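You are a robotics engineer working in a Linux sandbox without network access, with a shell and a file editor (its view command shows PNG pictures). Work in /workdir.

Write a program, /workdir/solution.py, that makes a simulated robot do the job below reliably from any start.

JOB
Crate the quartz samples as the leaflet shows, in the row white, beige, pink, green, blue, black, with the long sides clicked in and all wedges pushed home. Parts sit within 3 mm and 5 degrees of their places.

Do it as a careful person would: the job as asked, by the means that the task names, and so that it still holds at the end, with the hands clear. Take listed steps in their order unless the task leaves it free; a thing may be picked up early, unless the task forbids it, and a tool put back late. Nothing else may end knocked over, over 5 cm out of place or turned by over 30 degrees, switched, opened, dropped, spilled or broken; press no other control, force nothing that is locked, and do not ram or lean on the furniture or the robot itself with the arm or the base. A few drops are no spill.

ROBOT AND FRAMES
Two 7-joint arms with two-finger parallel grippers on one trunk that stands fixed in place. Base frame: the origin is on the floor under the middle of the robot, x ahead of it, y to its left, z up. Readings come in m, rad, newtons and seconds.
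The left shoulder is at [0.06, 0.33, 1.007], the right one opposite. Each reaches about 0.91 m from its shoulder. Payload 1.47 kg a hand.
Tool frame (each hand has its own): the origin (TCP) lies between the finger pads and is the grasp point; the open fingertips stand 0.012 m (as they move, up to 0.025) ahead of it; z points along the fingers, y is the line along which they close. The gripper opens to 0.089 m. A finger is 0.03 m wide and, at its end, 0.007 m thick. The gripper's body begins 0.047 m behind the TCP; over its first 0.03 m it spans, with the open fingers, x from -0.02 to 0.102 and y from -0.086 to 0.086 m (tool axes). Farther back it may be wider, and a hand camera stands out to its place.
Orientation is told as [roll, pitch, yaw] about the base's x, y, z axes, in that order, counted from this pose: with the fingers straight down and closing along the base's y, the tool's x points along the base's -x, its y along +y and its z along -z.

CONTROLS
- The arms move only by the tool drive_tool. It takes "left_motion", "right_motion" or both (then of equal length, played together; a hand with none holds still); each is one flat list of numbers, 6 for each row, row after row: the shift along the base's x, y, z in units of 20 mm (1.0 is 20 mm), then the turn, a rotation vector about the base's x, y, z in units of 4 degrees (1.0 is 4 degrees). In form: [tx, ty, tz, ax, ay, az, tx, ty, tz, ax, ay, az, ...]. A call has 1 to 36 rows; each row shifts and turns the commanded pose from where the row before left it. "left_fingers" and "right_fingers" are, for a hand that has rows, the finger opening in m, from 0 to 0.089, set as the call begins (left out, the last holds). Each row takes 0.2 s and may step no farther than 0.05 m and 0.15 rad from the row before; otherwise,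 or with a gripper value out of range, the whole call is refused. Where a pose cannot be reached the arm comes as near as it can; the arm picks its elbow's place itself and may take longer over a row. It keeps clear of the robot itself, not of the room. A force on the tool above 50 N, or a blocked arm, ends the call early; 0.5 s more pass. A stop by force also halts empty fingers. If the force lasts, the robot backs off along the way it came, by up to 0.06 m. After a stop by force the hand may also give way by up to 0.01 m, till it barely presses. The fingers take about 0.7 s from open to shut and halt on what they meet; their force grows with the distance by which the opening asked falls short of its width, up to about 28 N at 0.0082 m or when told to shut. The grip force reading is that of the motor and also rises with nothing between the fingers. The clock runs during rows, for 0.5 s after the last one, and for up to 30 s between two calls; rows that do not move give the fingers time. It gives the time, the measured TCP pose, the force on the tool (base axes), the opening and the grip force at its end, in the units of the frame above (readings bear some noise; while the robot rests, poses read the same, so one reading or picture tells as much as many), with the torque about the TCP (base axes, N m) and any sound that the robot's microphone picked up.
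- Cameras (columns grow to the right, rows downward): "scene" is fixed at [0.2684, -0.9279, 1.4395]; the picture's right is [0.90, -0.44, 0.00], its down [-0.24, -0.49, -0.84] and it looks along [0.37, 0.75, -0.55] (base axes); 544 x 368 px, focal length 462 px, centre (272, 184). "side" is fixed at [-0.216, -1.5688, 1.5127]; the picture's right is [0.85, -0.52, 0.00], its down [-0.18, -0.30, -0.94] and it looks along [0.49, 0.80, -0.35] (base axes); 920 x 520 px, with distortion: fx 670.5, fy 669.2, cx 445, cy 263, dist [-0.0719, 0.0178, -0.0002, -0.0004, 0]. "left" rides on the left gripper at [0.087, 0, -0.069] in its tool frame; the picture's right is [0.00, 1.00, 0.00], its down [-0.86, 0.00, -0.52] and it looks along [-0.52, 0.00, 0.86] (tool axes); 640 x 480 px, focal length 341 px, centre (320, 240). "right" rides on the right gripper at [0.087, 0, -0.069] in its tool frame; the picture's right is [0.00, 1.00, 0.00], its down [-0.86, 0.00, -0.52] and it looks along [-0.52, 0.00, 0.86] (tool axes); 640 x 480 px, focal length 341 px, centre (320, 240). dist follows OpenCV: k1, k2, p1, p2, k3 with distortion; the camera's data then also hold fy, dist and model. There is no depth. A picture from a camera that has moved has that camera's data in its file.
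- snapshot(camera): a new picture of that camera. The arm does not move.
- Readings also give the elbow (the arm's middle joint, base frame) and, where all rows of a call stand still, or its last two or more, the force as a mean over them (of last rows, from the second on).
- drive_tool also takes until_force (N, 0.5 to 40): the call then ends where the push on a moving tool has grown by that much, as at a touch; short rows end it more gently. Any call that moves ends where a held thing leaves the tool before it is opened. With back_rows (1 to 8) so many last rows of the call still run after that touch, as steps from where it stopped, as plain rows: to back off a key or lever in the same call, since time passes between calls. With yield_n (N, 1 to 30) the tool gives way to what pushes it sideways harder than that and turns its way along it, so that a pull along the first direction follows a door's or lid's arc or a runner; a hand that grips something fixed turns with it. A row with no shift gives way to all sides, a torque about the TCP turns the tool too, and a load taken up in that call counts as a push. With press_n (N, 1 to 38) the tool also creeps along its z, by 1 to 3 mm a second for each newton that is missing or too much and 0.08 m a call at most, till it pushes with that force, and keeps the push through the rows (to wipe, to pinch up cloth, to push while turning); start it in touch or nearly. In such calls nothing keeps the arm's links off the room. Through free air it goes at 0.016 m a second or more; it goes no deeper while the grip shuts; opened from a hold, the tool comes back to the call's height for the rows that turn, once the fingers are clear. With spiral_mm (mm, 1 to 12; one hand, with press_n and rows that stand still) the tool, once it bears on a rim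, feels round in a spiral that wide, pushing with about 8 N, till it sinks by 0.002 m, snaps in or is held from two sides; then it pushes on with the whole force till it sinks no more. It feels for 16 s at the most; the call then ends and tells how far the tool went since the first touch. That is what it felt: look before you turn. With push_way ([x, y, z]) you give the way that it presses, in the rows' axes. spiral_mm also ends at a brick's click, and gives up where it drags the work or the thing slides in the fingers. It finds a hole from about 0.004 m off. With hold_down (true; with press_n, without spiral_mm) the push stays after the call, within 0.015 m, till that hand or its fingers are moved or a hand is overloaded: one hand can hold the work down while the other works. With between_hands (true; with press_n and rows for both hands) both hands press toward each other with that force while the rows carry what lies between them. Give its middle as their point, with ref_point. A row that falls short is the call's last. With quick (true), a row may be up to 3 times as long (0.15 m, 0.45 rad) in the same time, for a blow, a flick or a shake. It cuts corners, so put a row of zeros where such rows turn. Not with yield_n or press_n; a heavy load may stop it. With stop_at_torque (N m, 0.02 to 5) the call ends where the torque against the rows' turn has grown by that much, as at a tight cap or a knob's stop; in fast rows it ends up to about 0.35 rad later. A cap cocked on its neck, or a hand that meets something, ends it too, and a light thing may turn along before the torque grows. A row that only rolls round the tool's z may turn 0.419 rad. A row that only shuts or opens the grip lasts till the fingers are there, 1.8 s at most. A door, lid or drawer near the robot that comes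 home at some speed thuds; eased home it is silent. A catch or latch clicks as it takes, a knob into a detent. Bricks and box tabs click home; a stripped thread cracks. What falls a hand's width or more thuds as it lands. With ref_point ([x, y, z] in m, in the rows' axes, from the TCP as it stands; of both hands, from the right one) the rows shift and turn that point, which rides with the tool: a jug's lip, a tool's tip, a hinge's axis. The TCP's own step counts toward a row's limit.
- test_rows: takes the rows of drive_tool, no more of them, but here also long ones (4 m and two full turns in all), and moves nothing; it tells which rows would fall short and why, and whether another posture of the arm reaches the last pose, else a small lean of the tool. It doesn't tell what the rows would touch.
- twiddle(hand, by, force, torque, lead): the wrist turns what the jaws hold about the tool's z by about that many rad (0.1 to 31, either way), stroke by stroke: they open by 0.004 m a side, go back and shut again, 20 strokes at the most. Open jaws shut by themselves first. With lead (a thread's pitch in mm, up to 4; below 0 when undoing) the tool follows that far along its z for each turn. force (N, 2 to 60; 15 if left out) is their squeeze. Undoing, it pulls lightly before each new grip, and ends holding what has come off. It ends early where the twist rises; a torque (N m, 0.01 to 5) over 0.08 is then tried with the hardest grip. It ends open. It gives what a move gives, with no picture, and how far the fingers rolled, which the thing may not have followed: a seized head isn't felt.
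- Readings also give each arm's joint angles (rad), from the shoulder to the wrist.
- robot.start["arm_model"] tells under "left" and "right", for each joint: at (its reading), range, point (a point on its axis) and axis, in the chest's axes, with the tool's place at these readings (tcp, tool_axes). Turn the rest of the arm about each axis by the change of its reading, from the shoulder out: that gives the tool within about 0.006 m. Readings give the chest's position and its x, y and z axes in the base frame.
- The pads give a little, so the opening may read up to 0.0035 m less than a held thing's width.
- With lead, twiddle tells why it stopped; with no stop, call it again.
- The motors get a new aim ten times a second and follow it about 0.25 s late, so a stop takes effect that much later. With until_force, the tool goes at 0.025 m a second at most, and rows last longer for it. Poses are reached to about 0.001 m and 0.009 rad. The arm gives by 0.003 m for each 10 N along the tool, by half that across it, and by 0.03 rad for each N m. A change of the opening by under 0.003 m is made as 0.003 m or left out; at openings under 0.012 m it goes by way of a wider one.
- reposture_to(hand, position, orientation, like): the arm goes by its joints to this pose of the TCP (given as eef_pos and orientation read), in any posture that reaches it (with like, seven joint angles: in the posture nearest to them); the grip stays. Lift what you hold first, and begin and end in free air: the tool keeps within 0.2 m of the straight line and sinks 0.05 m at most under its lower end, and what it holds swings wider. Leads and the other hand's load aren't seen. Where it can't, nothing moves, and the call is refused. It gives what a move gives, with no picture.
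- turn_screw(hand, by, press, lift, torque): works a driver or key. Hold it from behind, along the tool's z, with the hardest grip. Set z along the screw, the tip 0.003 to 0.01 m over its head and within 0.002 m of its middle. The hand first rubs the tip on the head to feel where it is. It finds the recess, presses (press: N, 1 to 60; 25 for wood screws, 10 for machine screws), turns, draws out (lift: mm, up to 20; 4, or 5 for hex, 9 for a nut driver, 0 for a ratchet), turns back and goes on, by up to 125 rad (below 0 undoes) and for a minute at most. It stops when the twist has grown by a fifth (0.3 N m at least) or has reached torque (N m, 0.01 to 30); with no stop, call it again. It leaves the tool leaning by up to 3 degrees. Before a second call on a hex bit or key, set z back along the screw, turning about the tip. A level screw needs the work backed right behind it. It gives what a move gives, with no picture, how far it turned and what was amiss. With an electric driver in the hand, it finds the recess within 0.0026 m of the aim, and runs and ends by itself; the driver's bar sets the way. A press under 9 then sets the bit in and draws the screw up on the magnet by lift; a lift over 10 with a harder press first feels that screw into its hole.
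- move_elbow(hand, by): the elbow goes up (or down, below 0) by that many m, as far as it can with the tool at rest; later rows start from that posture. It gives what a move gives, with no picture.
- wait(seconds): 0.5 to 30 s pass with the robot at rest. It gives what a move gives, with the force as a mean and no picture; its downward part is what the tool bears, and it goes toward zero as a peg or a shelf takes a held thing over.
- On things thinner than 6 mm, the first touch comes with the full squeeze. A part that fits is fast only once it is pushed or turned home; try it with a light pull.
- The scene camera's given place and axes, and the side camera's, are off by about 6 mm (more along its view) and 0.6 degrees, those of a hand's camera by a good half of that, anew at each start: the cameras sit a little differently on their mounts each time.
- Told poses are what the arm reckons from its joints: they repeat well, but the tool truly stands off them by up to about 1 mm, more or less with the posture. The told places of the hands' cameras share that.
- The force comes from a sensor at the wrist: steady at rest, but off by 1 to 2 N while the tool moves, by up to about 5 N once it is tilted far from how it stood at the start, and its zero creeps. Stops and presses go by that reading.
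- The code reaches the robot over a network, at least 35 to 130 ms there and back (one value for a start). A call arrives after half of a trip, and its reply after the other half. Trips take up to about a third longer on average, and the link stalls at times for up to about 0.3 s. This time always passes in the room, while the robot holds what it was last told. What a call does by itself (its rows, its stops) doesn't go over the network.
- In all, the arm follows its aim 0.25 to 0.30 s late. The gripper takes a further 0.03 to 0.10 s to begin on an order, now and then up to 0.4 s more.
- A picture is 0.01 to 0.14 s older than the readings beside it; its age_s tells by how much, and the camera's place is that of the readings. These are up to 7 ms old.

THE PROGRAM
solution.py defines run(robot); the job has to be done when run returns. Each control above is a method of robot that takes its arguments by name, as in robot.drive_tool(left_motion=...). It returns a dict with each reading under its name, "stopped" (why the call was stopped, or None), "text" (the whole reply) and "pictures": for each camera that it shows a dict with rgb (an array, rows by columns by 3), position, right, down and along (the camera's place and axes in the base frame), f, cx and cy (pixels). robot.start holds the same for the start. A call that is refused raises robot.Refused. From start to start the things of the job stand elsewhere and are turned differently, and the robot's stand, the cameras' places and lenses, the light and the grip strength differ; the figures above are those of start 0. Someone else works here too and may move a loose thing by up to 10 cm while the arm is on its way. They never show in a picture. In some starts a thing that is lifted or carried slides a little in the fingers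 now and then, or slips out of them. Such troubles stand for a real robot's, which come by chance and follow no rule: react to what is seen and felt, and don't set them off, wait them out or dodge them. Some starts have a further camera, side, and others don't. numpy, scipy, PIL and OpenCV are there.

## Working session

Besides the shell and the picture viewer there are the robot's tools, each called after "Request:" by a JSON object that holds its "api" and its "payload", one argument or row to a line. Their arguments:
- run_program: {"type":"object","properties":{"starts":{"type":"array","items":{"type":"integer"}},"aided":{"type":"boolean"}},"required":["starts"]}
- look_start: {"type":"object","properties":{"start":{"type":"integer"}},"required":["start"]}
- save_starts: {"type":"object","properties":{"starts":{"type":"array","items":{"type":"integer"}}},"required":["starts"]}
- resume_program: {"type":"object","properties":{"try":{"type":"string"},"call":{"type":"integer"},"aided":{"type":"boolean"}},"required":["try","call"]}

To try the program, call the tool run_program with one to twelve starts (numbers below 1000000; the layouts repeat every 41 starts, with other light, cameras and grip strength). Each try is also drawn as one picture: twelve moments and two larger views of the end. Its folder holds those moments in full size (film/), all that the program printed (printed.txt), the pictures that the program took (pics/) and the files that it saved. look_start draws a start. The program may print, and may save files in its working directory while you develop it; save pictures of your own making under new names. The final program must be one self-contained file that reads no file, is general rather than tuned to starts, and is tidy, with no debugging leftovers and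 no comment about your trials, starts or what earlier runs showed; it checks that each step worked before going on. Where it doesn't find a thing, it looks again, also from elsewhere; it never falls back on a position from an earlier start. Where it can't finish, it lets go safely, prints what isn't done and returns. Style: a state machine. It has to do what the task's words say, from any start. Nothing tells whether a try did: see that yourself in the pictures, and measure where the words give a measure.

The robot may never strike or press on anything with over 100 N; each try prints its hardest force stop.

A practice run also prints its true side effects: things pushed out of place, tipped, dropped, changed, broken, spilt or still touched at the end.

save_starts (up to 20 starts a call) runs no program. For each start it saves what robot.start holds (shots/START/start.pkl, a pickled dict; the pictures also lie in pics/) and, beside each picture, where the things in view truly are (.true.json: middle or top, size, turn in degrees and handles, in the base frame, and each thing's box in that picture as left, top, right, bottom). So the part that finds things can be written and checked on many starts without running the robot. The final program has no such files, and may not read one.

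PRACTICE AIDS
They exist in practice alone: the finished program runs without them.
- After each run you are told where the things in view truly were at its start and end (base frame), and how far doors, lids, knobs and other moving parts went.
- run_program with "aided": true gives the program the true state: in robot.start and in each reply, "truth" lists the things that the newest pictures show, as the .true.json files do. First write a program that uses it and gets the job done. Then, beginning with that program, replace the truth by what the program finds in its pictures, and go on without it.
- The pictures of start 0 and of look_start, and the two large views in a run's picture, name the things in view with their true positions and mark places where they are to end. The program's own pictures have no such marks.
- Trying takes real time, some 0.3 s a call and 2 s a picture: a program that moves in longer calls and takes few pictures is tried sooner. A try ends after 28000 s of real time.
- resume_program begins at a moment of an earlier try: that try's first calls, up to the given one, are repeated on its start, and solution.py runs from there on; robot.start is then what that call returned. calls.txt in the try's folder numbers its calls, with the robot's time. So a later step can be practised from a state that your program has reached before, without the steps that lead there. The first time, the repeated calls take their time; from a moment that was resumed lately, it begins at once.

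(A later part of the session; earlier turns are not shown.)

Request:
{"api": "run_program", "payload": {
  "starts": [137,145,101,114]
}}

```text
start 137: the program ran to its end; ended at 1502 s after 473 calls; force stops 0; side effects: none; picture: runs/035_start137/film.png
truly, at the start (base frame, m): notched comb middle [0.5, -0.08, 0.766], turned -90.0 degrees; short crate end middle [0.562, 0.23, 0.798], turned 0.0 degrees; padded batten middle [0.664, 0.394, 0.747], turned 165.0 degrees; notched comb middle [0.544, -0.08, 0.766], turned -90.0 degrees; short crate end middle [0.738, 0.23, 0.798], turned 0.0 degrees; padded batten middle [0.797, 0.024, 0.747], turned -89.0 degrees; white quartz sample middle [0.675, -0.295, 0.786], turned -90.0 degrees; beige quartz sample middle [0.525, -0.295, 0.786], turned -90.0 degrees; pink quartz sample middle [0.775, -0.295, 0.786], turned -90.0 degrees; green quartz sample middle [0.575, -0.295, 0.786], turned -90.0 degrees; blue quartz sample middle [0.725, -0.295, 0.786], turned -90.0 degrees; black quartz sample middle [0.625, -0.295, 0.786], turned -90.0 degrees; slotted crate lid middle [0.633, -0.535, 0.753], turned -124.0 degrees; red crate wedge middle [0.514, 0.091, 0.75], turned 39.0 degrees; red crate wedge middle [0.693, 0.161, 0.75], turned -111.0 degrees; red crate wedge middle [0.61, 0.1, 0.75], turned 22.0 degrees
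truly, at the end (base frame, m): notched comb middle [0.649, -0.08, 0.785], turned -90.0 degrees; short crate end middle [0.864, 0.206, 0.748], turned 76.0 degrees; padded batten middle [0.664, 0.394, 0.747], turned 165.0 degrees; notched comb middle [0.701, -0.08, 0.785], turned -90.0 degrees; short crate end middle [0.738, 0.23, 0.798], turned 0.0 degrees; padded batten middle [0.766, -0.393, 0.747], turned 174.0 degrees; white quartz sample middle [0.676, 0.003, 0.824], turned 179.0 degrees; beige quartz sample middle [0.677, -0.031, 0.824], turned 180.0 degrees; pink quartz sample middle [0.675, -0.063, 0.824], turned 180.0 degrees; green quartz sample middle [0.676, -0.096, 0.824], turned 180.0 degrees; blue quartz sample middle [0.675, -0.129, 0.824], turned 0.0 degrees; black quartz sample middle [0.676, -0.162, 0.824], turned 0.0 degrees; slotted crate lid middle [0.633, -0.535, 0.753], turned -124.0 degrees; red crate wedge middle [0.513, 0.09, 0.75], turned 33.0 degrees; red crate wedge middle [0.745, 0.179, 0.75], turned -58.0 degrees; red crate wedge middle [0.643, 0.149, 0.75], turned 118.0 degrees
n grip: the fingers didn't shut on the batten

   ^ 45
STOCK batten False 0 [828.   18.6 747.9] [0. 0. 1.]
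== #63 fetch batten: right tilt41 lean9 tw-30 x-81 z34 open58 cost6.9
STOCK batten False 0 [ 805.1 -385.8  747.9] [0. 0. 1.]
== #74 fetch wedge: left tilt0 lean0 tw0 x0 z32 open42 cost3.6
STOCK wedge False 0 [582.2 140.2 750.4] [0. 0. 1.]
   fit hand 2 0.41 75 slid 0.7 74 [ 0.3  0.5 -0.9  0.   0.1  0. ] ACROSS
   fit hand 2 0.34 102 slid 0.53 96 [-2.5  0.3  7.4 -0.   1.8  0.1] ACROSS
   SLID 170 green sample
   fit hand 2 0.52 116 slid 0.58 116 [-0.4  0.2 -0.1 -0.   0.7 -0. ] ACROSS
   fit hand 2 0.61 407 slid 0.62 405 [-0.1  0.4  0.1  0.1 -0.2  0.2] ACROSS
   #252 t=649 r26  [ 592.3  138.9 1000.5] F=[0.8, -0.9, 0.3] w=0.0 row 5 : the held thing left the tool
Trouble in carry: stopped on the way: stopped in row 5 (right hand): the held thing left the tool; the commanded pose is now the measured one

   ^ 252
STOCK end True 0 [611.7 120.3 760.4] [ 0.    0.95 -0.32]
STOCK wedge False 0 [696.4 151.5 750.4] [0. 0. 1.]
STOCK batten False 0 [ 768.1 -393.7  747.9] [0. 0. 1.]
== #318 SHOVE fetch end fetch-astray w0: left tilt-180 lean-71 tw0 x-94 z45 open24 cost3.1
STOCK end True 36 [759.9 103.5 755.6] [-0.    0.97 -0.22]
STOCK wedge False 0 [644.8 149.3 750.4] [-0.  0.  1.]
STOCK wedge False 0 [726.6 162.8 750.4] [0. 0. 1.]
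== #341 SHOVE fetch end fetch-astray w0: left tilt131 lean-42 tw0 x54 z76 open16 cost5.9
STOCK end True 36 [759.7 103.2 755.9] [-0.    0.97 -0.22]
== #364 SHOVE fetch end fetch-astray w0: left tilt124 lean-56 tw0 x-66 z72 open10 cost6.2
STOCK end True 36 [776.4 117.1 755.1] [ 0.    0.98 -0.21]
STOCK wedge False 0 [733.7 166.3 750.4] [0. 0. 1.]
== #388 SHOVE fetch end fetch-astray w0: left tilt147 lean-52 tw0 x-101 z39 open24 cost2.0
STOCK end True 0 [829.1 163.7 748. ] [ 0.01  1.   -0.06]
STOCK wedge False 0 [746.3 178.9 750.4] [0. 0. 1.]
== #414 SHOVE fetch end fetch-astray w0: left tilt149 lean-42 tw0 x-92 z45 open6 cost6.5
STOCK end True 104 [865.4 206.1 747.7] [ 0.    1.   -0.07]
Trouble in rescue: there is no way to take up the end

   ^ 439
STOCK end True 104 [865.3 205.3 747.5] [-0.    1.   -0.05]
Trouble in rescue: there is no way to take up the end

   ^ 455
STOCK end True 102 [865.  205.5 748.3] [ 0.    1.   -0.06]
Trouble in rescue: there is no way to take up the end

   ^ 472
Not done: right end, left end, far batten, near batten, lid, far right wedge, far left wedge, near right wedge, near left wedge.
real 1604.5979421138763

start 145: the program ran to its end; ended at 1276 s after 496 calls; force stops 0; side effects: none; picture: runs/035_start145/film.png
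truly, at the start (base frame, m): notched comb middle [0.35, 0.02, 0.766], turned -90.0 degrees; short crate end middle [0.412, 0.33, 0.798], turned 0.0 degrees; padded batten middle [0.618, 0.184, 0.747], turned 0.0 degrees; notched comb middle [0.394, 0.02, 0.766], turned -90.0 degrees; short crate end middle [0.588, 0.33, 0.798], turned 0.0 degrees; padded batten middle [0.547, 0.252, 0.747], turned -4.0 degrees; white quartz sample middle [0.525, -0.195, 0.786], turned -90.0 degrees; beige quartz sample middle [0.375, -0.195, 0.786], turned -90.0 degrees; pink quartz sample middle [0.625, -0.195, 0.786], turned -90.0 degrees; green quartz sample middle [0.425, -0.195, 0.786], turned -90.0 degrees; blue quartz sample middle [0.575, -0.195, 0.786], turned -90.0 degrees; black quartz sample middle [0.475, -0.195, 0.786], turned -90.0 degrees; slotted crate lid middle [0.501, -0.435, 0.753], turned -31.0 degrees; red crate wedge middle [0.359, 0.187, 0.75], turned 136.0 degrees; red crate wedge middle [0.429, 0.515, 0.75], turned 137.0 degrees; red crate wedge middle [0.386, -0.121, 0.75], turned 86.0 degrees
truly, at the end (base frame, m): notched comb middle [0.499, 0.02, 0.785], turned -90.0 degrees; short crate end middle [0.526, -0.084, 0.828], turned 0.0 degrees; padded batten middle [0.552, 0.02, 0.872], turned -90.0 degrees; notched comb middle [0.551, 0.02, 0.785], turned -90.0 degrees; short crate end middle [0.525, 0.124, 0.828], turned 0.0 degrees; padded batten middle [0.5, 0.019, 0.872], turned -90.0 degrees; white quartz sample middle [0.524, 0.103, 0.824], turned 0.0 degrees; beige quartz sample middle [0.525, 0.069, 0.824], turned 0.0 degrees; pink quartz sample middle [0.526, 0.036, 0.824], turned 0.0 degrees; green quartz sample middle [0.526, 0.003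, 0.824], turned 180.0 degrees; blue quartz sample middle [0.526, -0.03, 0.824], turned -180.0 degrees; black quartz sample middle [0.527, -0.063, 0.824], turned 180.0 degrees; slotted crate lid middle [0.525, 0.02, 0.894], turned 90.0 degrees; red crate wedge middle [0.471, -0.036, 0.899], turned -90.0 degrees; red crate wedge middle [0.579, 0.075, 0.899], turned 90.0 degrees; red crate wedge middle [0.579, -0.035, 0.899], turned 90.0 degrees
   fit hand 2 0.57 363 slid 0.59 363 [-0.2 -0.1 -0.6 -0.   0.3  0. ] ACROSS
peck 57 far comb 8.8
   #70 t=167 l11  [471.7  19.9 862.3] F=[0.0, -0.3, 0.4] w=0.0 row 5 : the held thing left the tool
Trouble in carry: stopped on the way: stopped in row 5 (left hand): the held thing left the tool; the commanded pose is now the measured one

   ^ 70
STOCK comb False 22 [394.5  18.9 766.5] [0. 0. 1.]
   fit hand 2 0.37 106 slid 0.65 104 [ 0.2 -0.2  2.4 -0.  -0.8 -0. ] ACROSS
   SLID 125 beige sample
   #151 t=385 l13 force=20 [ 425.9 -195.5  874.3] F=[0.7, 0.0, 0.0] w=0.0 row 13 : the held thing left the tool
Trouble in grip: the sample has left the fingers

   ^ 151
STOCK sample False 22 [ 425.  -197.2  785.6] [0.   0.01 1.  ]
   fit hand 2 0.62 388 slid 0.63 390 [ 0.7 -0.2  0.2  0.  -0.1 -0.1] ACROSS
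peck 231 far long side 9.6
   fit hand 2 0.59 476 slid 0.63 474 [ 0.6 -0.6  0.4  0.   0.  -0.1] ACROSS
   fit hand 2 0.6 466 slid 0.61 462 [ 0.  -0.3 -0.6  0.  -0.2 -0. ] ACROSS
peck 262 near long side 8.8
   #276 t=709 l11 force=20 [586.1 330.8 886.7] F=[0.6, -0.1, -0.3] w=0.0 row 6 : the held thing left the tool
Trouble in grip: the end has left the fingers

   ^ 276
STOCK end False 22 [591.7 329.8 797.9] [-0.  0.  1.]
second look 343 far batten
second look 366 near batten
   fit hand 2 0.41 121 slid 0.49 120 [ 0.6  0.4  0.1 -0.  -1.1 -0.1] ACROSS
   SLID 398 far right wedge
   fit hand 2 0.42 122 slid 0.55 118 [ 1.4 -0.1 -1.   0.   0.   0. ] ACROSS
   SLID 419 far left wedge
   fit hand 2 0.59 150 slid 0.64 150 [ 0.  -0.5 -0.7  0.   0.3 -0. ] ACROSS
== #447 fetch wedge fetch-astray w22: right tilt-0 lean-40 tw0 x0 z41 open46 cost5.8
   fit hand 2 0.36 164 slid 0.52 164 [ 1.3  0.1 -1.4 -0.  -0.9  0. ] ACROSS
   SLID 463 None
STOCK wedge False 0 [536.2 229.8 750.1] [0. 0. 1.]
   fit hand 2 0.36 150 slid 0.47 151 [ 1.6 -0.  -1.  -0.  -0.7 -0. ] ACROSS
   SLID 481 near left wedge
The samples are crated.
real 1239.6075413227081

start 101: the program ran to its end; ended at 1018 s after 415 calls; force stops 0; side effects: none; picture: runs/035_start101/film.png
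truly, at the start (base frame, m): notched comb middle [0.5, -0.031, 0.766], turned -89.0 degrees; short crate end middle [0.562, 0.28, 0.798], turned 0.0 degrees; padded batten middle [0.876, 0.055, 0.747], turned -32.0 degrees; notched comb middle [0.544, -0.03, 0.766], turned -90.0 degrees; short crate end middle [0.738, 0.28, 0.798], turned 0.0 degrees; padded batten middle [0.631, 0.21, 0.747], turned 3.0 degrees; white quartz sample middle [0.675, -0.245, 0.786], turned -90.0 degrees; beige quartz sample middle [0.525, -0.245, 0.786], turned -90.0 degrees; pink quartz sample middle [0.775, -0.245, 0.786], turned -90.0 degrees; green quartz sample middle [0.575, -0.245, 0.786], turned -90.0 degrees; blue quartz sample middle [0.725, -0.245, 0.786], turned -90.0 degrees; black quartz sample middle [0.625, -0.245, 0.786], turned -90.0 degrees; slotted crate lid middle [0.646, -0.499, 0.753], turned -9.0 degrees; red crate wedge middle [0.662, 0.158, 0.75], turned -115.0 degrees; red crate wedge middle [0.741, 0.158, 0.75], turned -89.0 degrees; red crate wedge middle [0.576, 0.152, 0.75], turned 128.0 degrees
truly, at the end (base frame, m): notched comb middle [0.649, -0.03, 0.785], turned -90.0 degrees; short crate end middle [0.675, 0.075, 0.828], turned 0.0 degrees; padded batten middle [0.701, -0.031, 0.872], turned -90.0 degrees; notched comb middle [0.702, -0.029, 0.785], turned 90.0 degrees; short crate end middle [0.676, -0.135, 0.828], turned 0.0 degrees; padded batten middle [0.649, -0.031, 0.872], turned 90.0 degrees; white quartz sample middle [0.675, 0.053, 0.824], turned 180.0 degrees; beige quartz sample middle [0.677, 0.02, 0.824], turned -180.0 degrees; pink quartz sample middle [0.676, -0.013, 0.824], turned -180.0 degrees; green quartz sample middle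 [0.677, -0.046, 0.824], turned -180.0 degrees; blue quartz sample middle [0.676, -0.079, 0.824], turned -180.0 degrees; black quartz sample middle [0.677, -0.112, 0.824], turned 0.0 degrees; slotted crate lid middle [0.675, -0.03, 0.894], turned 90.0 degrees; red crate wedge middle [0.621, 0.024, 0.899], turned -90.0 degrees; red crate wedge middle [0.621, -0.085, 0.899], turned -89.0 degrees; red crate wedge middle [0.729, -0.085, 0.899], turned 90.0 degrees
== #37 fetch batten: left tilt-50 lean0 tw0 x49 z33 open36 cost5.8
STOCK batten False 0 [623.5 439.3 746.9] [0. 0. 1.]
== #51 fetch wedge: right tilt-10 lean0 tw0 x3 z34 open42 cost3.7
STOCK wedge False 0 [503.9 129.5 749.4] [0. 0. 1.]
   fit hand 2 0.36 498 slid 0.62 507 [ 0.9  0.1  3.4 -0.   0.5 -0.1] ACROSS
   SLID 82 far comb
   fit hand 2 0.38 90 slid 0.55 90 [ 0.6 -0.  -2.  -0.   0.7  0. ] ACROSS
   SLID 138 pink sample
   fit hand 2 0.41 106 slid 0.67 103 [-0.3 -0.1  2.7  0.   0.7 -0. ] ACROSS
   SLID 155 green sample
   fit hand 2 0.64 100 slid 0.66 101 [-0.1  0.1  0.1 -0.   0.5 -0. ] ACROSS
   fit hand 2 0.64 411 slid 0.65 410 [ 0.2 -0.2  0.1 -0.  -0.2  0. ] ACROSS
   fit hand 2 0.62 449 slid 0.63 447 [-0.2 -0.3 -0.3 -0.  -0.2 -0.1] ACROSS
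   fit hand 2 0.61 280 slid 0.61 279 [ 0.6  0.  -0.2  0.   0.1  0. ] ACROSS
   fit hand 2 0.4 124 slid 0.69 125 [-1.5 -0.2  0.8  0.  -0.1 -0. ] ACROSS
   SLID 276 far batten
   fit hand 2 0.32 128 slid 0.66 125 [-0.1 -0.3  4.5  0.   0.7 -0. ] ACROSS
   SLID 299 near batten
second look 303 near batten
   fit hand 2 0.41 126 slid 0.58 125 [-0.3 -0.2 -1.2  0.   0.2  0. ] ACROSS
   fit hand 2 0.37 117 slid 0.54 115 [-1.3 -0.2  0.9  0.   2.2  0. ] ACROSS
   SLID 358 far left wedge
   fit hand 2 0.51 93 slid 0.58 92 [-0.1  0.2  0.5 -0.  -1.  -0. ] ACROSS
The samples are crated.
real 1055.0289058685303

start 114: the program ran to its end; ended at 1036 s after 417 calls; force stops 0; side effects: none; picture: runs/035_start114/film.png
truly, at the start (base frame, m): notched comb middle [0.5, 0.02, 0.766], turned -90.0 degrees; short crate end middle [0.562, 0.33, 0.798], turned 0.0 degrees; padded batten middle [0.689, 0.208, 0.747], turned -9.0 degrees; notched comb middle [0.544, 0.02, 0.766], turned -90.0 degrees; short crate end middle [0.738, 0.33, 0.798], turned 0.0 degrees; padded batten middle [0.825, 0.041, 0.747], turned -83.0 degrees; white quartz sample middle [0.675, -0.195, 0.786], turned -90.0 degrees; beige quartz sample middle [0.525, -0.195, 0.786], turned -90.0 degrees; pink quartz sample middle [0.775, -0.195, 0.786], turned -90.0 degrees; green quartz sample middle [0.575, -0.195, 0.786], turned -90.0 degrees; blue quartz sample middle [0.725, -0.195, 0.786], turned -90.0 degrees; black quartz sample middle [0.625, -0.195, 0.786], turned -90.0 degrees; slotted crate lid middle [0.649, -0.408, 0.753], turned -13.0 degrees; red crate wedge middle [0.637, 0.515, 0.75], turned -114.0 degrees; red crate wedge middle [0.465, 0.119, 0.75], turned 178.0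 degrees; red crate wedge middle [0.52, 0.184, 0.75], turned -101.0 degrees
truly, at the end (base frame, m): notched comb middle [0.649, 0.02, 0.785], turned -89.0 degrees; short crate end middle [0.675, 0.125, 0.828], turned 0.0 degrees; padded batten middle [0.649, 0.02, 0.872], turned -90.0 degrees; notched comb middle [0.701, 0.02, 0.785], turned 90.0 degrees; short crate end middle [0.675, -0.085, 0.828], turned 0.0 degrees; padded batten middle [0.701, 0.02, 0.872], turned -90.0 degrees; white quartz sample middle [0.674, 0.102, 0.824], turned -180.0 degrees; beige quartz sample middle [0.676, 0.069, 0.824], turned 0.0 degrees; pink quartz sample middle [0.675, 0.037, 0.824], turned -180.0 degrees; green quartz sample middle [0.675, 0.003, 0.824], turned 0.0 degrees; blue quartz sample middle [0.676, -0.029, 0.824], turned 180.0 degrees; black quartz sample middle [0.675, -0.062, 0.824], turned 180.0 degrees; slotted crate lid middle [0.675, 0.021, 0.894], turned 91.0 degrees; red crate wedge middle [0.621, 0.075, 0.899], turned -90.0 degrees; red crate wedge middle [0.729, -0.034, 0.899], turned 90.0 degrees; red crate wedge middle [0.621, -0.035, 0.899], turned -90.0 degrees
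== #37 fetch batten: left tilt-41 lean-9 tw15 x7 z33 open39 cost6.4
Trouble in approach: the batten isn't seen where it was

   ^ 41
STOCK batten False 0 [824.7  43.2 747.3] [0. 0. 1.]
== #58 fetch batten: left tilt41 lean9 tw15 x-7 z33 open39 cost6.0
STOCK batten False 0 [774.1 267.4 747.3] [0. 0. 1.]
   fit hand 2 0.5 483 slid 0.55 488 [-0.3 -0.6 -0.1 -0.1 -0.  -0.4] ACROSS
   fit hand 2 0.41 498 slid 0.48 490 [ 0.8 -0.  -1.2  0.   0.7  0. ] ACROSS
peck 109 near comb 9.2
peck 111 near comb 7.8
peck 113 near comb 9.3
   fit hand 2 0.47 71 slid 0.67 74 [-0.3  0.1 -1.  -0.   0.4 -0. ] ACROSS
   fit hand 2 0.35 76 slid 0.61 75 [ 0.1  0.4  0.8 -0.   0.8  0. ] ACROSS
   SLID 163 pink sample
   fit hand 2 0.62 433 slid 0.62 438 [-0.3 -0.3  0.   0.1 -0.1 -0.1] ACROSS
   fit hand 2 0.59 455 slid 0.6 455 [ 0.1 -0.4 -0.4  0.   0.  -0.1] ACROSS
   fit hand 2 0.62 260 slid 0.62 260 [ 0.3 -0.1  0.2 -0.  -0.1 -0.1] ACROSS
   fit hand 2 0.51 232 slid 0.59 233 [ 0.6 -0.4 -0.8 -0.   0.  -0.1] ACROSS
peck 283 left end 49.4
   fit hand 2 0.37 125 slid 0.54 124 [ 1.   0.   0.7  0.   0.2 -0. ] ACROSS
   fit hand 2 0.44 126 slid 0.45 126 [ 0.9  0.2  0.2 -0.  -0.5 -0.1] ACROSS
   fit hand 2 0.5 158 slid 0.58 152 [ 0.2 -0.6  0.1  0.  -1.7 -0.1] ACROSS
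   SLID 383 near right wedge
   fit hand 2 0.6 158 slid 0.61 155 [ 0.1 -0.5 -0.1  0.  -0.3 -0.1] ACROSS
The samples are crated.
real 1101.4630270004272
```

```bash
cd /workdir; ls; wc -l src/*.py; ls runs | tail -20; cat tools/build.sh
```

```text
pics
runs
shots
solution.py
src
src_022
src_035
start0
tools
view
   156 src/a_geom.py
   281 src/b_model.py
   434 src/c_vision.py
   250 src/d_arm.py
   323 src/e_scene.py
   279 src/f_plan.py
   107 src/g_rescue.py
   653 src/h_job.py
   104 src/y_dev.py
     3 src/z_always.py
    20 src/z_drop.py
    25 src/z_exp1.py
    69 src/z_exp2.py
     9 src/z_one.py
     2 src/z_run.py
  2715 total
023_start71
023_start79
024_start40
025_start40
026_start40
027_start25
028_start25
029_start25
030_start83
031_start83
032_start83
033_start100
033_start104
033_start96
033_start97
034_start96
035_start101
035_start114
035_start137
035_start145
#!/bin/bash
# usage: build.sh [tail [run call]]
cd /workdir
if [ -z "$1" ]; then cat src/[a-x]_*.py | grep -v '# DEV$' | cat -s > solution.py
else cat src/[a-x]_*.py src/y_dev.py src/$1.py > solution.py; fi
if [ -n "$2" ]; then python3 - $2 $3 >> solution.py <<'PY'
import pickle,sys,zlib,base64
st=pickle.load(open(f'/workdir/runs/{sys.argv[1]}/states.pkl','rb')); n=int(sys.argv[2])
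print("STATE='"+base64.b64encode(zlib.compress(pickle.dumps((n,*st[n])))).decode()+"'")
print('resume at',n,st[n][0],file=sys.stderr)
PY
fi
if [ -n "$4" ]; then echo "FIRST=\"$4\"" >> solution.py; fi
python3 -c "import ast;ast.parse(open('/workdir/solution.py').read())"; wc -l solution.py
```

```bash
cd /workdir; cat src/g_rescue.py
```

```text
# --------------------------------------------------------------------------
# Planning for a part that has fallen
# --------------------------------------------------------------------------

HANDS_APART = 0.008        # the least gap between the two hands


def aim_at_bench(scene, part, rest, cost):
    spots = free_spots(scene, scene, part, rest)
    return Aim(spots[::len(spots) // 90 + 1], part.kind.hover * MM * UP, scene.obstacles(part), cost)


def upright_aims(scene, part, seats):
    """Where a part can go upright: to one of the seats, or else to a free stand or spot to wait there."""
    aims = [aim_at_seat(scene, part, seat) for seat in seats]
    if part.kind not in STANDS_OF:
        return aims + [aim_at_bench(scene, part, np.eye(4), 3)]
    goals = [scene.station @ stand @ spot(0, 0, 0, yaw) for stand in STANDS_OF[part.kind] for yaw in (0, 180)]
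    goals = [goal for goal in goals if is_room_for(replace(part, pose=goal), scene, part)]
    return aims + [Aim(goals, (STAND_DEPTH + part.kind.hover) * MM * UP, scene.obstacles(part), 3)]


class Meeting:
    """The aim of holding a part out, so that the other hand can take it by an upright grip."""
    cost = 3

    def __init__(self, scene, arms, part, aims):
        self.part, self.obstacles, self.bench = part, scene.obstacles(part), scene.bench
        self.endings = {arm: endings(arm, part, aims) for arm in arms}

    def finish(self, plan, bound=np.inf):
        """A plan completed by a pose for the meeting; None if none keeps its cost under the bound."""
        giver, grasp, best = plan.arm, plan.grip.pose, None
        for ending in self.endings[giver.partner]:
            grip, cost = ending.grip.pose, plan.cost + self.cost + ending.cost / 2
            if cost < bound and grasp[:3, 2] @ grip[:3, 2] > -0.45 and self.hands_fit(plan.grip, ending.grip):
                place_cost, pose = self.place((plan, ending), bound - cost)
                if pose is not None:
                    bound = cost + place_cost
                    best = replace(plan, cost=bound, goal=pose, entry=np.zeros(3), handing=True)
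        return best

    @staticmethod
    def hands_fit(*grips):
        """Whether either hand can come to the part and leave it while the other holds it."""
        return all(hand_boxes(round(min(own.width + 0.016, WIDE_OPEN), 3)).at(own.pose @ frame((0, 0, -back)))
                   .clearance(hand_boxes(round(other.width, 3)).at(other.pose)) > HANDS_APART + 4 * MM
                   for back in (0, 0.03, 0.06) for own, other in (grips, grips[::-1]))

    def place(self, plans, bound):
        """Cost and pose of the easiest and lowest place where both hands come down on the part from their own sides."""
        grasp, grip = (plan.grip.pose for plan in plans)
        up = -unit(grasp[:3, 2] + grip[:3, 2])
        left = plans[0].arm.side * (apply(grasp, -WRIST_BEHIND * UP) - apply(grip, -WRIST_BEHIND * UP))
        ahead = unit(np.cross(left, up))
        between = frame((grasp[:3, 3] + grip[:3, 3]) / 2)
        between[:3, :3] = np.c_[ahead, np.cross(up, ahead), up]
        options = []
        for x, y, height, yaw in itertools.product((0.4, 0.48), (0, -0.1, 0.1), (0.1, 0.15, 0.2, 0.26), (0, -30, 30, -60, 60)):
            pose = frame((x, y, self.bench + height), (0, 0, yaw * DEG)) @ inverse(between)
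            cost = 6 * height + abs(yaw) / 60
            for plan in plans:
                tool = pose @ plan.grip.pose
                cost += strain(plan.arm, tool) + (max(40 - plan.arm.bend(tool) / DEG, 0) / 12) ** 2
            if cost < bound:
                options.append((cost, pose))
        for cost, pose in sorted(options, key=lambda option: option[0]):
            giving, taking = (plan.arm.boxes(pose @ plan.grip.pose, hand_boxes(plan.grip.width)) for plan in plans)
            whole = Boxes.joined([giving, taking, self.part.kind.shape.boxes.at(pose)])
            if whole.clearance(self.obstacles, 0.04) > 0.03 and giving.clearance(taking) > HANDS_APART:
                return cost, pose
        return np.inf, None


def ways_on(scene, arms, part, seats):
    """All the aims for a part in a hand: upright at once or by way of the other hand, or else laid on a free spot."""
    aims = upright_aims(scene, part, seats)
    lying = [aim_at_bench(scene, part, rest, 11 - 3 * rest[2, 2]) for rest in part.kind.resting_poses() if rest[2, 2] < 0.5]
    return aims + [Meeting(scene, arms, part, aims)] + lying


def plan_rescue(scene, arms, part, seats):
    """The easiest way to take up a fallen part and bring it on, or None."""
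    grips = upright_grips(part.kind) + loose_grips(part.kind)
    takings = list(ways_to_take(arms, part, grips, scene.obstacles(part)))
    return takings and easiest(takings, ways_on(scene, arms, part, seats)) or None


def plan_shoving(scene, arms, part):
    """A push that brings a part which can't be gripped into the open, or None; never twice quite the same."""
    things, obstacles, plans = scene.things(part), scene.obstacles(part), []
    x, y, _ = part.pose[:3, np.abs(part.pose[2, :3]).argmin()]
    for heading in math.atan2(y, x) + np.arange(12) * np.pi / 6:
        way, rooms = np.array([math.cos(heading), math.sin(heading), 0]), []
        for length in np.arange(0.01, 0.16, 0.01):
            moved = part.boxes.at(frame(length * way + 4 * MM * UP))
            near_edge = way[0] < 0 and part.middle[0] + length * way[0] < scene.at(-195, 0, 0)[0]
            if near_edge or moved.clearance(obstacles) < -0.06 * length:
                break
            rooms.append((moved.clearance(things) + 0.03 * length, length))
        if rooms:
            room, length = max(rooms)
            aim = Aim([shifted(part.pose, length * way)], -length * way, obstacles, 4 - 100 * room + Router.random.uniform(0, 1))
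            plans.append(easiest(ways_to_take(arms, part, pushing_grips(part, way), obstacles), [aim]))
    return min(filter(None, plans), key=lambda plan: plan.cost, default=None)
```

```bash
cd /workdir; cat src/a_geom.py src/b_model.py
```

```text
"""Crate six quartz samples as the leaflet shows.

The leaflet's order is: two combs, six samples, two long sides, two ends, two
battens, the lid, four wedges.  Every part is found by fitting its edges to the
hand cameras' pictures, taken by a grasp that the arm can reach at both ends of
the trip, checked in the hand, felt into its seat and checked there.

Poses are 4 x 4 matrices in metres; the tables of shapes and places are in mm.
"""
import contextlib
import functools
import itertools
import math
from dataclasses import dataclass, replace

import cv2
import numpy as np
from scipy.optimize import least_squares, linear_sum_assignment
from scipy.spatial.transform import Rotation

MM = 0.001
DEG = np.pi / 180
UP = np.array([0.0, 0.0, 1.0])


# --------------------------------------------------------------------------
# Poses and boxes
# --------------------------------------------------------------------------

def frame(position=(0, 0, 0), rotvec=(0, 0, 0)):
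    pose = np.eye(4)
    pose[:3, :3] = cv2.Rodrigues(np.array(rotvec, float))[0]
    pose[:3, 3] = position
    return pose


def spot(x, y, z, yaw=0):
    """An upright pose from millimetres and degrees."""
    return frame(np.array([x, y, z]) * MM, (0, 0, yaw * DEG))


def inverse(pose):
    out = np.eye(4)
    out[:3, :3] = pose[:3, :3].T
    out[:3, 3] = -pose[:3, :3].T @ pose[:3, 3]
    return out


def apply(pose, points):
    return np.asarray(points) @ pose[:3, :3].T + pose[:3, 3]


def shifted(pose, shift):
    out = pose.copy()
    out[:3, 3] += shift
    return out


def turned_about(point, rotvec):
    return frame(point, rotvec) @ frame(-np.asarray(point))


def unit(vector):
    return vector / np.maximum(np.linalg.norm(vector, axis=-1, keepdims=True), 1e-12)


def rotvec_of(matrix):
    return Rotation.from_matrix(matrix[:3, :3]).as_rotvec()


def step_between(start, end):
    """Shift and rotation vector, in the base's axes, that take start to end."""
    return end[:3, 3] - start[:3, 3], rotvec_of(end[:3, :3] @ start[:3, :3].T)


def offset_from(reference, pose):
    """Shift and rotation vector of a pose in the axes of a reference pose."""
    relative = inverse(reference) @ pose
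    return np.r_[relative[:3, 3], rotvec_of(relative)]


def distance_between(first, second):
    """How far two poses are apart, counting a degree as a millimetre."""
    return np.linalg.norm(offset_from(first, second) * np.repeat([1, MM / DEG], 3))


def yaw_of(pose):
    return np.arctan2(pose[1, 0], pose[0, 0])


class Boxes:
    """A set of oriented boxes."""

    def __init__(self, centres, axes, halves):
        self.centres, self.axes, self.halves = centres, axes, halves

    @classmethod
    def of(cls, spans):
        """From rows of x0, x1, y0, y1, z0, z1 in mm."""
        spans = np.array(spans, float).reshape(-1, 3, 2) * MM
        return cls(spans.mean(2), np.tile(np.eye(3), (len(spans), 1, 1)), np.abs(np.diff(spans)[..., 0]) / 2)

    @classmethod
    def joined(cls, sets):
        sets = [cls.of([])] + list(sets)
        return cls(*(np.concatenate([getattr(s, name) for s in sets]) for name in ("centres", "axes", "halves")))

    def at(self, pose):
        return Boxes(apply(pose, self.centres), pose[:3, :3] @ self.axes, self.halves)

    def grown(self, margin):
        return Boxes(self.centres, self.axes, self.halves + margin)

    def extents(self):
        return np.einsum("nij,nj->ni", np.abs(self.axes), self.halves)

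    def clearance(self, other, enough=0.03):
        """The least gap to another set by separating axes; below zero they overlap."""
        apart = np.abs(self.centres[:, None] - other.centres) - self.extents()[:, None] - other.extents()
        i, j = np.nonzero(apart.max(2) < enough)
        if not len(i):
            return enough
        mine, theirs = self.axes[i].transpose(0, 2, 1), other.axes[j].transpose(0, 2, 1)
        crossed = np.cross(mine[:, :, None], theirs[:, None]).reshape(-1, 9, 3)
        ways = np.concatenate([mine, theirs, unit(crossed)], 1)
        gaps = np.abs(ways @ (self.centres[i] - other.centres[j])[..., None])
        gaps -= np.abs(ways @ self.axes[i]) @ self.halves[i][..., None]
        gaps -= np.abs(ways @ other.axes[j]) @ other.halves[j][..., None]
        gaps[np.abs(ways).sum(2) < 0.5] = -1
        return min(enough, gaps.max(1).min())

    def contain(self, points):
        local = np.einsum("nij,pni->pnj", self.axes, points[:, None] - self.centres)
        return (np.abs(local) < self.halves).all(2).any(1)

    def hide(self, eye, points, spare=1.5 * MM):
        """Which points lie behind a box as seen from the eye."""
        rays = points - eye
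        lengths = np.linalg.norm(rays, axis=1)
        rays = rays / lengths[:, None]
        hidden = np.zeros(len(points), bool)
        if not len(points):
            return hidden
        towards = self.centres - eye
        along = rays @ towards.T
        near = (towards ** 2).sum(1) - along ** 2 < (self.halves ** 2).sum(1)
        i, j = np.nonzero(near)
        origin = np.einsum("nij,ni->nj", self.axes[j], -towards[j])
        way = np.einsum("nij,ni->nj", self.axes[j], rays[i])
        way[np.abs(way) < 1e-9] = 1e-9
        first, second = (-self.halves[j] - origin) / way, (self.halves[j] - origin) / way
        enter, leave = np.minimum(first, second).max(1), np.maximum(first, second).min(1)
        hidden[i[(enter < leave) & (leave > 0) & (enter < lengths[i] - spare)]] = True
        return hidden


# --------------------------------------------------------------------------
# The kit.  A part's x runs along it, y through its thickness, z up from its foot.
# --------------------------------------------------------------------------

class Shape:
    """Points along a part's edges and on its faces, for vision, and boxes that fill it."""

    def __init__(self, edges, spans):
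        rows = []
        for start, end, normals in edges:
            count = max(2, round(1.3 * np.sqrt(np.linalg.norm(end - start))))
            for share in (np.arange(count) + 0.8) / (count + 0.6):
                rows.append([(start + share * (end - start)) * MM, unit(end - start), *normals])
        rows = np.array(rows)
        self.points, self.tangents, self.normals = rows[:, 0], rows[:, 1], rows[:, 2:]
        self.boxes = Boxes.of(spans)
        self.low = (self.boxes.centres - self.boxes.halves).min(0)
        self.high = (self.boxes.centres + self.boxes.halves).max(0)
        self.middle = (self.low + self.high) / 2
        self.corners = np.array(list(itertools.product(*zip(self.low, self.high))))
        spots = np.array([np.roll((side, u, v), axis) for axis in range(3) for side in (-1, 1)
                          for u in (-0.55, 0, 0.55) for v in (-0.55, 0, 0.55)])
        self.skin = self.boxes.centres[:, None] + spots * self.boxes.halves[:, None]


class Assembly(Shape):
    """Several shapes, each at its pose, as one."""

    def __init__(self, members):
        self.points = np.concatenate([apply(pose, shape.points) for shape, pose in members])
        self.tangents = np.concatenate([shape.tangents @ pose[:3, :3].T for shape, pose in members])
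        self.normals = np.concatenate([shape.normals @ pose[:3, :3].T for shape, pose in members])
        self.boxes = Boxes.joined(shape.boxes.at(pose) for shape, pose in members)
        self.middle = self.points.mean(0)


def prism(loop, low, high, axes="xzy", hole=False):
    """Edges of an outline drawn in the first two axes and raised along the third."""
    loop = np.array(loop, float)
    area = np.sum(loop[:, 0] * np.roll(loop[:, 1], -1) - loop[:, 1] * np.roll(loop[:, 0], -1))
    if (area < 0) != hole:
        loop = loop[::-1]
    basis = np.eye(3)[["xyz".index(name) for name in axes]]
    corners = loop @ basis[:2]
    runs = np.roll(loop, -1, 0) - loop
    walls = unit(np.c_[runs[:, 1], -runs[:, 0]]) @ basis[:2]
    edges = []
    for k, corner in enumerate(corners):
        after = corners[(k + 1) % len(corners)]
        if np.linalg.norm(after - corner) > 4:
            edges.append((corner + low * basis[2], after + low * basis[2], (walls[k], -basis[2])))
            edges.append((corner + high * basis[2], after + high * basis[2], (walls[k], basis[2])))
        if high - low > 4:
            edges.append((corner + low * basis[2], corner + high * basis[2], (walls[k], walls[k - 1])))
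    return edges


def oblong(u, v, width, height):
    return [(u + a * width / 2, v + b * height / 2) for a, b in ((-1, -1), (1, -1), (1, 1), (-1, 1))]


def mirrored(half):
    return half + [(-u, v) for u, v in reversed(half)]


def notch(middle, width, floor, mouth, bevel):
    """A bevelled cut in an outline, in order of falling x."""
    right, left, brim = middle + width / 2, middle - width / 2, mouth + np.sign(floor - mouth) * bevel
    return [(right + bevel, mouth), (right, brim), (right, floor), (left, floor), (left, brim), (left - bevel, mouth)]


def block(x0, x1, y0, y1, z0, z1):
    return prism([(x0, y0), (x1, y0), (x1, y1), (x0, y1)], z0, z1, "xyz")


def plate(spans, half=4.5):
    """Boxes for both halves of a plate, from x0, x1, z0, z1 of one half."""
    return [(side * x0, side * x1, -half, half, z0, z1) for x0, x1, z0, z1 in spans
            for side in ((1,) if x0 == -x1 else (1, -1))]


def comb_shape():
    half = [(25, 0), (25, 11), (98, 11), (98, 41)]
    for middle in (82.5, 49.5, 16.5):
        half += notch(middle, 13.2, 19, 41, 1.5)
    spans = [(-25, 25, 0, 11), (-98, 98, 11, 19), (-9.9, 9.9, 19, 41), (23.1, 42.9, 19, 41),
             (56.1, 75.9, 19, 41), (89.1, 98, 19, 41)]
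    return Shape(prism(mirrored(half), -4.5, 4.5), plate(spans))


def side_shape():
    half = [(45, 0), (45, 11), (125, 11), (125, 115), *notch(104.5, 10, 63, 115, 2),
            (73, 115), (73, 142), (69, 146), (41, 146), (37, 142), (37, 115)]
    edges = prism(mirrored(half), -4.5, 4.5)
    for x in (-55, 55):
        edges += prism(oblong(x, 128.8, 14.8, 11.6), -4.5, 4.5, hole=True)
    spans = [(-45, 45, 0, 11), (-125, 125, 11, 63), (-99.5, 99.5, 63, 115), (109.5, 125, 63, 115),
             (37, 73, 115, 123), (37, 47.6, 123, 134.6), (62.4, 73, 123, 134.6), (37, 73, 134.6, 146)]
    return Shape(edges, plate(spans))


def end_shape():
    half = [*notch(53.5, 10, 52, 0, 1.5)[::-1], (74, 0), (74, 104), *notch(26, 13.2, 94, 104, 1.5)]
    spans = [(-48.5, 48.5, 0, 52), (58.5, 74, 0, 52), (-74, 74, 52, 94), (-19.4, 19.4, 94, 104), (32.6, 74, 94, 104)]
    return Shape(prism(mirrored(half), -4.5, 4.5), plate(spans))


def solid_shape(*spans):
    return Shape([edge for span in spans for edge in block(*span)], spans)


def lid_shape():
    handle = (-88, 88, -8.5, 8.5, 9, 27)
    edges = block(-122, 122, -82, 82, 0, 9) + block(*handle)
    for x, y in itertools.product((-55, 55), (-53.5, 53.5)):
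        edges += prism(oblong(x, y, 37.6, 10.6), 0, 9, "xyz", hole=True)
    spans = [handle, (-122, 122, -48.2, 48.2, 0, 9)]
    for side in (-1, 1):
        spans.append((-122, 122, side * 58.8, side * 82, 0, 9))
        spans += [(x0, x1, side * 48.2, side * 58.8, 0, 9) for x0, x1 in ((-122, -73.8), (-36.2, 36.2), (73.8, 122))]
    return Shape(edges, spans)


def wedge_shape():
    head = (-11, 11, -9, 9, 0, 20)
    tongue = prism([(11, -6.5), (29, -6.5), (41, -4), (41, 4), (29, 6.5), (11, 6.5)], 0, 9.5, "xyz")
    for start, end, _ in tongue:
        for corner in (start, end):
            if corner[0] > 40:
                corner[2] = min(corner[2], 6.5)
    return Shape(block(*head) + tongue, [head, (11, 29, -6.5, 6.5, 0, 9.5), (29, 41, -5, 5, 0, 7.5)])


def base_shape():
    edges = prism(oblong(0, 0, 160, 270), 0, 0, "xyz")
    for x, length in ((-53.5, 91), (-26, 51), (26, 51), (53.5, 91)):
        edges += prism(oblong(x, 0, 10, length), 0, 0, "xyz", hole=True)
    spans = [(-80, 80, -135, 135, -36, -11), (-21, 21, -135, 135, -11, 0)]
    for side in (-1, 1):
        spans += [(side * x0, side * x1, -135, 135, -11, 0) for x0, x1 in ((31, 48.5), (58.5, 80))]
        spans.append((-80, 80, side * 45.5, side * 135, -11, 0))
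    return Shape([edge for edge in edges if edge[2][1][2] > 0], spans)


def leaflet_shape():
    """The leaflet as if it lay flat, from the middle of its lower edge."""
    edges = prism(oblong(148.5, 0, 297, 420), 0, 0, "xyz")
    return Shape([edge for edge in edges if edge[2][1][2] > 0], [(-12, 297, -210, 210, -6, 0)])


UPRIGHT, FLAT, UPSIDE_DOWN = (0, 0, 0), (90, 0, 0), (180, 0, 0)


@dataclass(eq=False)
class Kind:
    """What the hand needs to know about one kind of part (mm and degrees)."""
    name: str
    shape: Shape
    thickness: float       # between the fingers
    sunk_in: float         # travel from meeting its seat to sitting in it
    hover: float           # its height over what it passes: more than it could slide in the fingers
    holds: list            # place along the part, top and floor of the fingers' hold, and its cost
    pinches: list          # blocks by which it can be taken whichever way it lies
    rests: tuple = (FLAT,)     # turns that lay it on each face that it can rest on, the likeliest first
    proud: float = 4           # how much too high it may seem, once it is down in its seat
    tilt: float = 48           # of the hand about the closing line, at the most
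    leans: tuple = (0,)        # by which the fingers may tip the part as they shut

    def resting_poses(self):
        return [self.grounded(frame(rotvec=np.array(turn) * DEG)) for turn in self.rests]

    def grounded(self, pose):
        """The pose's turn, with the lowest corner at height zero and the middle over the origin."""
        pose = shifted(pose, -apply(pose, self.shape.middle))
        return shifted(pose, -(self.shape.boxes.at(pose).centres - self.shape.boxes.at(pose).extents())[:, 2].min() * UP)


def holds(top, floors, places, cost=0.0):
    return [(side * along, top, floor, cost + 0.4 * k + 0.3 * n) for k, floor in enumerate(floors)
            for n, along in enumerate(places) for side in ({1, -1} if along else {1})]


COMB = Kind("comb", comb_shape(), thickness=9, sunk_in=11, hover=23,
            holds=holds(41, (21, 25), (0,)) + holds(41, (21,), (33,), 1.5),
            pinches=plate([(-98, 98, 11, 41), (-10, 10, 0, 41), (-25, 25, 0, 11)]))
SAMPLE = Kind("sample", solid_shape((-45, 45, -6, 6, 0, 80)), thickness=12, sunk_in=22, hover=36,
              holds=holds(80, (46, 53, 60), (0, 10, 20)), pinches=[(-45, 45, -6, 6, 0, 80)], leans=(0, 2, -2, 3.5, -3.5))
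SIDE = Kind("long side", side_shape(), thickness=9, sunk_in=11, hover=20,
            holds=holds(115, (100.5,), (0, 10)) + holds(140, (104, 112), (55,), 2),
            pinches=plate([(-125, 125, 11, 115), (37, 73, 115, 146), (109.5, 125, 63, 115)]))
END = Kind("end", end_shape(), thickness=9, sunk_in=104, hover=26, holds=holds(104, (80, 89.5), (0,)),
           pinches=plate([(-74, 74, 0, 104), (58.5, 74, 0, 52), (-19.4, 19.4, 94, 104), (32.6, 74, 94, 104)]))
BATTEN = Kind("batten", solid_shape((-113, 113, -6, 6, 5, 15), (-98, 98, -5, 5, 0, 5)), thickness=12, sunk_in=15, hover=18,
              holds=holds(15, (2.5,), (0, 20, 32)), pinches=[(-113, 113, -6, 6, 0, 15)],
              rests=(UPRIGHT, FLAT, UPSIDE_DOWN), proud=1, tilt=32)
LID = Kind("lid", lid_shape(), thickness=17, sunk_in=31, hover=20, holds=holds(27, (11,), (0, 12)),
           pinches=[(-88, 88, -8.5, 8.5, 9, 27), (-122, 122, -82, 82, 0, 9)], rests=(UPRIGHT, UPSIDE_DOWN), proud=1.6)
WEDGE = Kind("wedge", wedge_shape(), thickness=18, sunk_in=30, hover=20,
             holds=[(x, 20, floor, cost + (floor > 2)) for x, cost in ((-7, 0), (-10, 0.5), (-13, 1.5)) for floor in (2, 8)],
             pinches=[(-11, 11, -9, 9, 0, 20), (11, 41, -6.5, 6.5, 0, 9.5), (-11, 41, -4, 4, 0, 6.5)],
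             rests=(UPRIGHT, FLAT, (-90, 0, 0), UPSIDE_DOWN, (0, -90, 0)), tilt=32)
KIT = {COMB: 2, SAMPLE: 6, SIDE: 2, END: 2, LID: 1, BATTEN: 2, WEDGE: 4}

# Holds that serve to bring a part nearer: x, y, top, floor, heading of the closing line, width, cost.
FETCHING_HOLDS = {
    LID: [(x, 0, 27, 10.5, 0, 17, (x / 25) ** 2) for x in (0, -25, 25)],
    BATTEN: [(x, 0, 15, floor, 0, 12, (x / 70) ** 2 + (floor > 2)) for x in (0, -40, 40, -75, 75, -100, 100) for floor in (1.5, 7)],
    WEDGE: [(0, 0, 20, 1.5, 0, 18, 0), (-6, 0, 20, 1.5, 0, 18, 0.5), (-12, 0, 20, 1.5, 0, 18, 2), (0, 0, 20, 7.5, 0, 18, 0.5),
            (22, 0, 9.5, 1.5, 0, 13, 1), (32, 0, 9.5, 1.5, 0, 13, 2.5), (0, 0, 20, 11, 90, 22, 0.7), (15, 0, 6.5, 1.5, 90, 52, 1.5)]}
BASE = base_shape()
LEAFLET = leaflet_shape()
LEAFLET_LEAN = frame((0, 0, 13 * MM), (0, -58 * DEG, 0))

# The samples in the order of their row, each with its colour as a share of the base's.
ROW = {"white": (0.77, 0.78, 0.87), "beige": (0.64, 0.56, 0.50), "pink": (0.69, 0.54, 0.59),
       "green": (0.39, 0.46, 0.45), "blue": (0.38, 0.44, 0.58), "black": (0.34, 0.35, 0.40)}

BASE_REGION = (0.3, 0.95, -0.4, 0.4, 0.776)    # x0, x1, y0, y1 and the height of its top, in the base frame

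# Places are given from the middle of the base's top, x away from the robot.
BENCH_Z = -36
STAND_Z = -30
STAND_DEPTH = 22
COMB_STANDS = [spot(x, 0, STAND_Z, 90) for x in (-131, -175)]
SAMPLE_STANDS = [spot(x, -215, STAND_Z, 90) for x in range(-150, 101, 50)]
SIDE_STANDS = [spot(-25, y, STAND_Z) for y in (355, 400)]
END_STANDS = [spot(x, 310, STAND_Z) for x in (63, -113)]
STANDS_OF = {COMB: COMB_STANDS, SAMPLE: SAMPLE_STANDS, SIDE: SIDE_STANDS, END: END_STANDS}
BENCH = Boxes.of([(-400, 600, -900, 900, BENCH_Z - 40, BENCH_Z), (400, 600, -900, 900, BENCH_Z, 600)])
UNSURVEYED = Boxes.of([(-300, 600, -900, 900, BENCH_Z, 130), (210, 600, -600, 160, 130, 250)])


def stand_boxes():
    sets = [Boxes.of([(x0, x1, y0, y1, BENCH_Z, STAND_Z) for x0, x1, y0, y1 in
                      ((-193, -113, -60, 60), (-170, 120, -242, -188), (-190, 140, 292, 418))])]
    for stands, (x0, x1), gap, height in ((COMB_STANDS, (9, 25), 5.3, 17), (SAMPLE_STANDS, (0, 27), 6.8, 20),
                                          (SIDE_STANDS, (23, 39), 5.3, 21), (END_STANDS, (34, 50), 5.3, 21)):
        posts = Boxes.of([(a * x0, a * x1, b * gap, b * (gap + 8), 0, height) for a in (-1, 1) for b in (-1, 1)])
        sets += [posts.at(stand) for stand in stands]
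    return Boxes.joined(sets)


STANDS = stand_boxes()


# --------------------------------------------------------------------------
# The hand and the arm
# --------------------------------------------------------------------------

HAND_DOWN = np.diag([-1.0, 1.0, -1.0])
WIDE_OPEN = 0.089
EASY_POSTURE = np.array([-25, 5, 0, 95, 0, 90, 0]) * DEG
WRIST_BEHIND, WRIST_ASIDE = 0.247, 0.076
FULL_STRETCH, FULL_ROLL, FULL_LEAN = 0.636, 152 * DEG, 66 * DEG
FOREARM_DIP = (0.3, 0.45, 0.6, 0.7), np.array([71, 61, 47, 28]) * DEG    # by distance, below the line from shoulder to wrist
CAMERA_IN_TOOL = frame((0.0866, 0, -0.0695), (0, -31.14 * DEG, 0)) @ frame(rotvec=(0, 0, np.pi / 2))


def tip_ahead(width):
    """How far the fingertips stand ahead of the TCP at an opening."""
    return np.interp(width, (0, 0.02, 0.035, 0.05, 0.07, 0.089), (0.0242, 0.0245, 0.0238, 0.0222, 0.018, 0.012))


def finger_boxes(width):
    w, tip = width / MM / 2, tip_ahead(width) / MM
    spans = [(-15, 15, w, w + 7, tip - 41, tip - 3), (-12, 12, w, w + 7, tip - 3, tip),
             (-8, 8, w + 7, w + 13, tip - 41, tip - 7), (-15, 15, w + 2, w + 19, -48, tip - 38),
             (-9, 9, w + 19, w + 33, -60, tip - 50), (-9, 9, w + 33, min(w + 49, 86), -68, tip - 60)]
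    return Boxes.of([(x0, x1, s * y0, s * y1, z0, z1) for x0, x1, y0, y1, z0, z1 in spans for s in (-1, 1)])


HAND_BODY = Boxes.of([(-23, 33, -52, 52, -85, -46), (-37, 37, -52, 52, -150, -85), (-56, -25, -17, 17, -118, -79),
                      (-40, 40, -52, 52, -285, -150)])
HAND_CAMERA = Boxes.of([(71, 111, -14, 14, -98, -60), (33, 75, -6, 6, -126, -86)])


@functools.lru_cache(64)
def hand_boxes(width):
    return Boxes.joined([finger_boxes(width), HAND_BODY, HAND_CAMERA])
```

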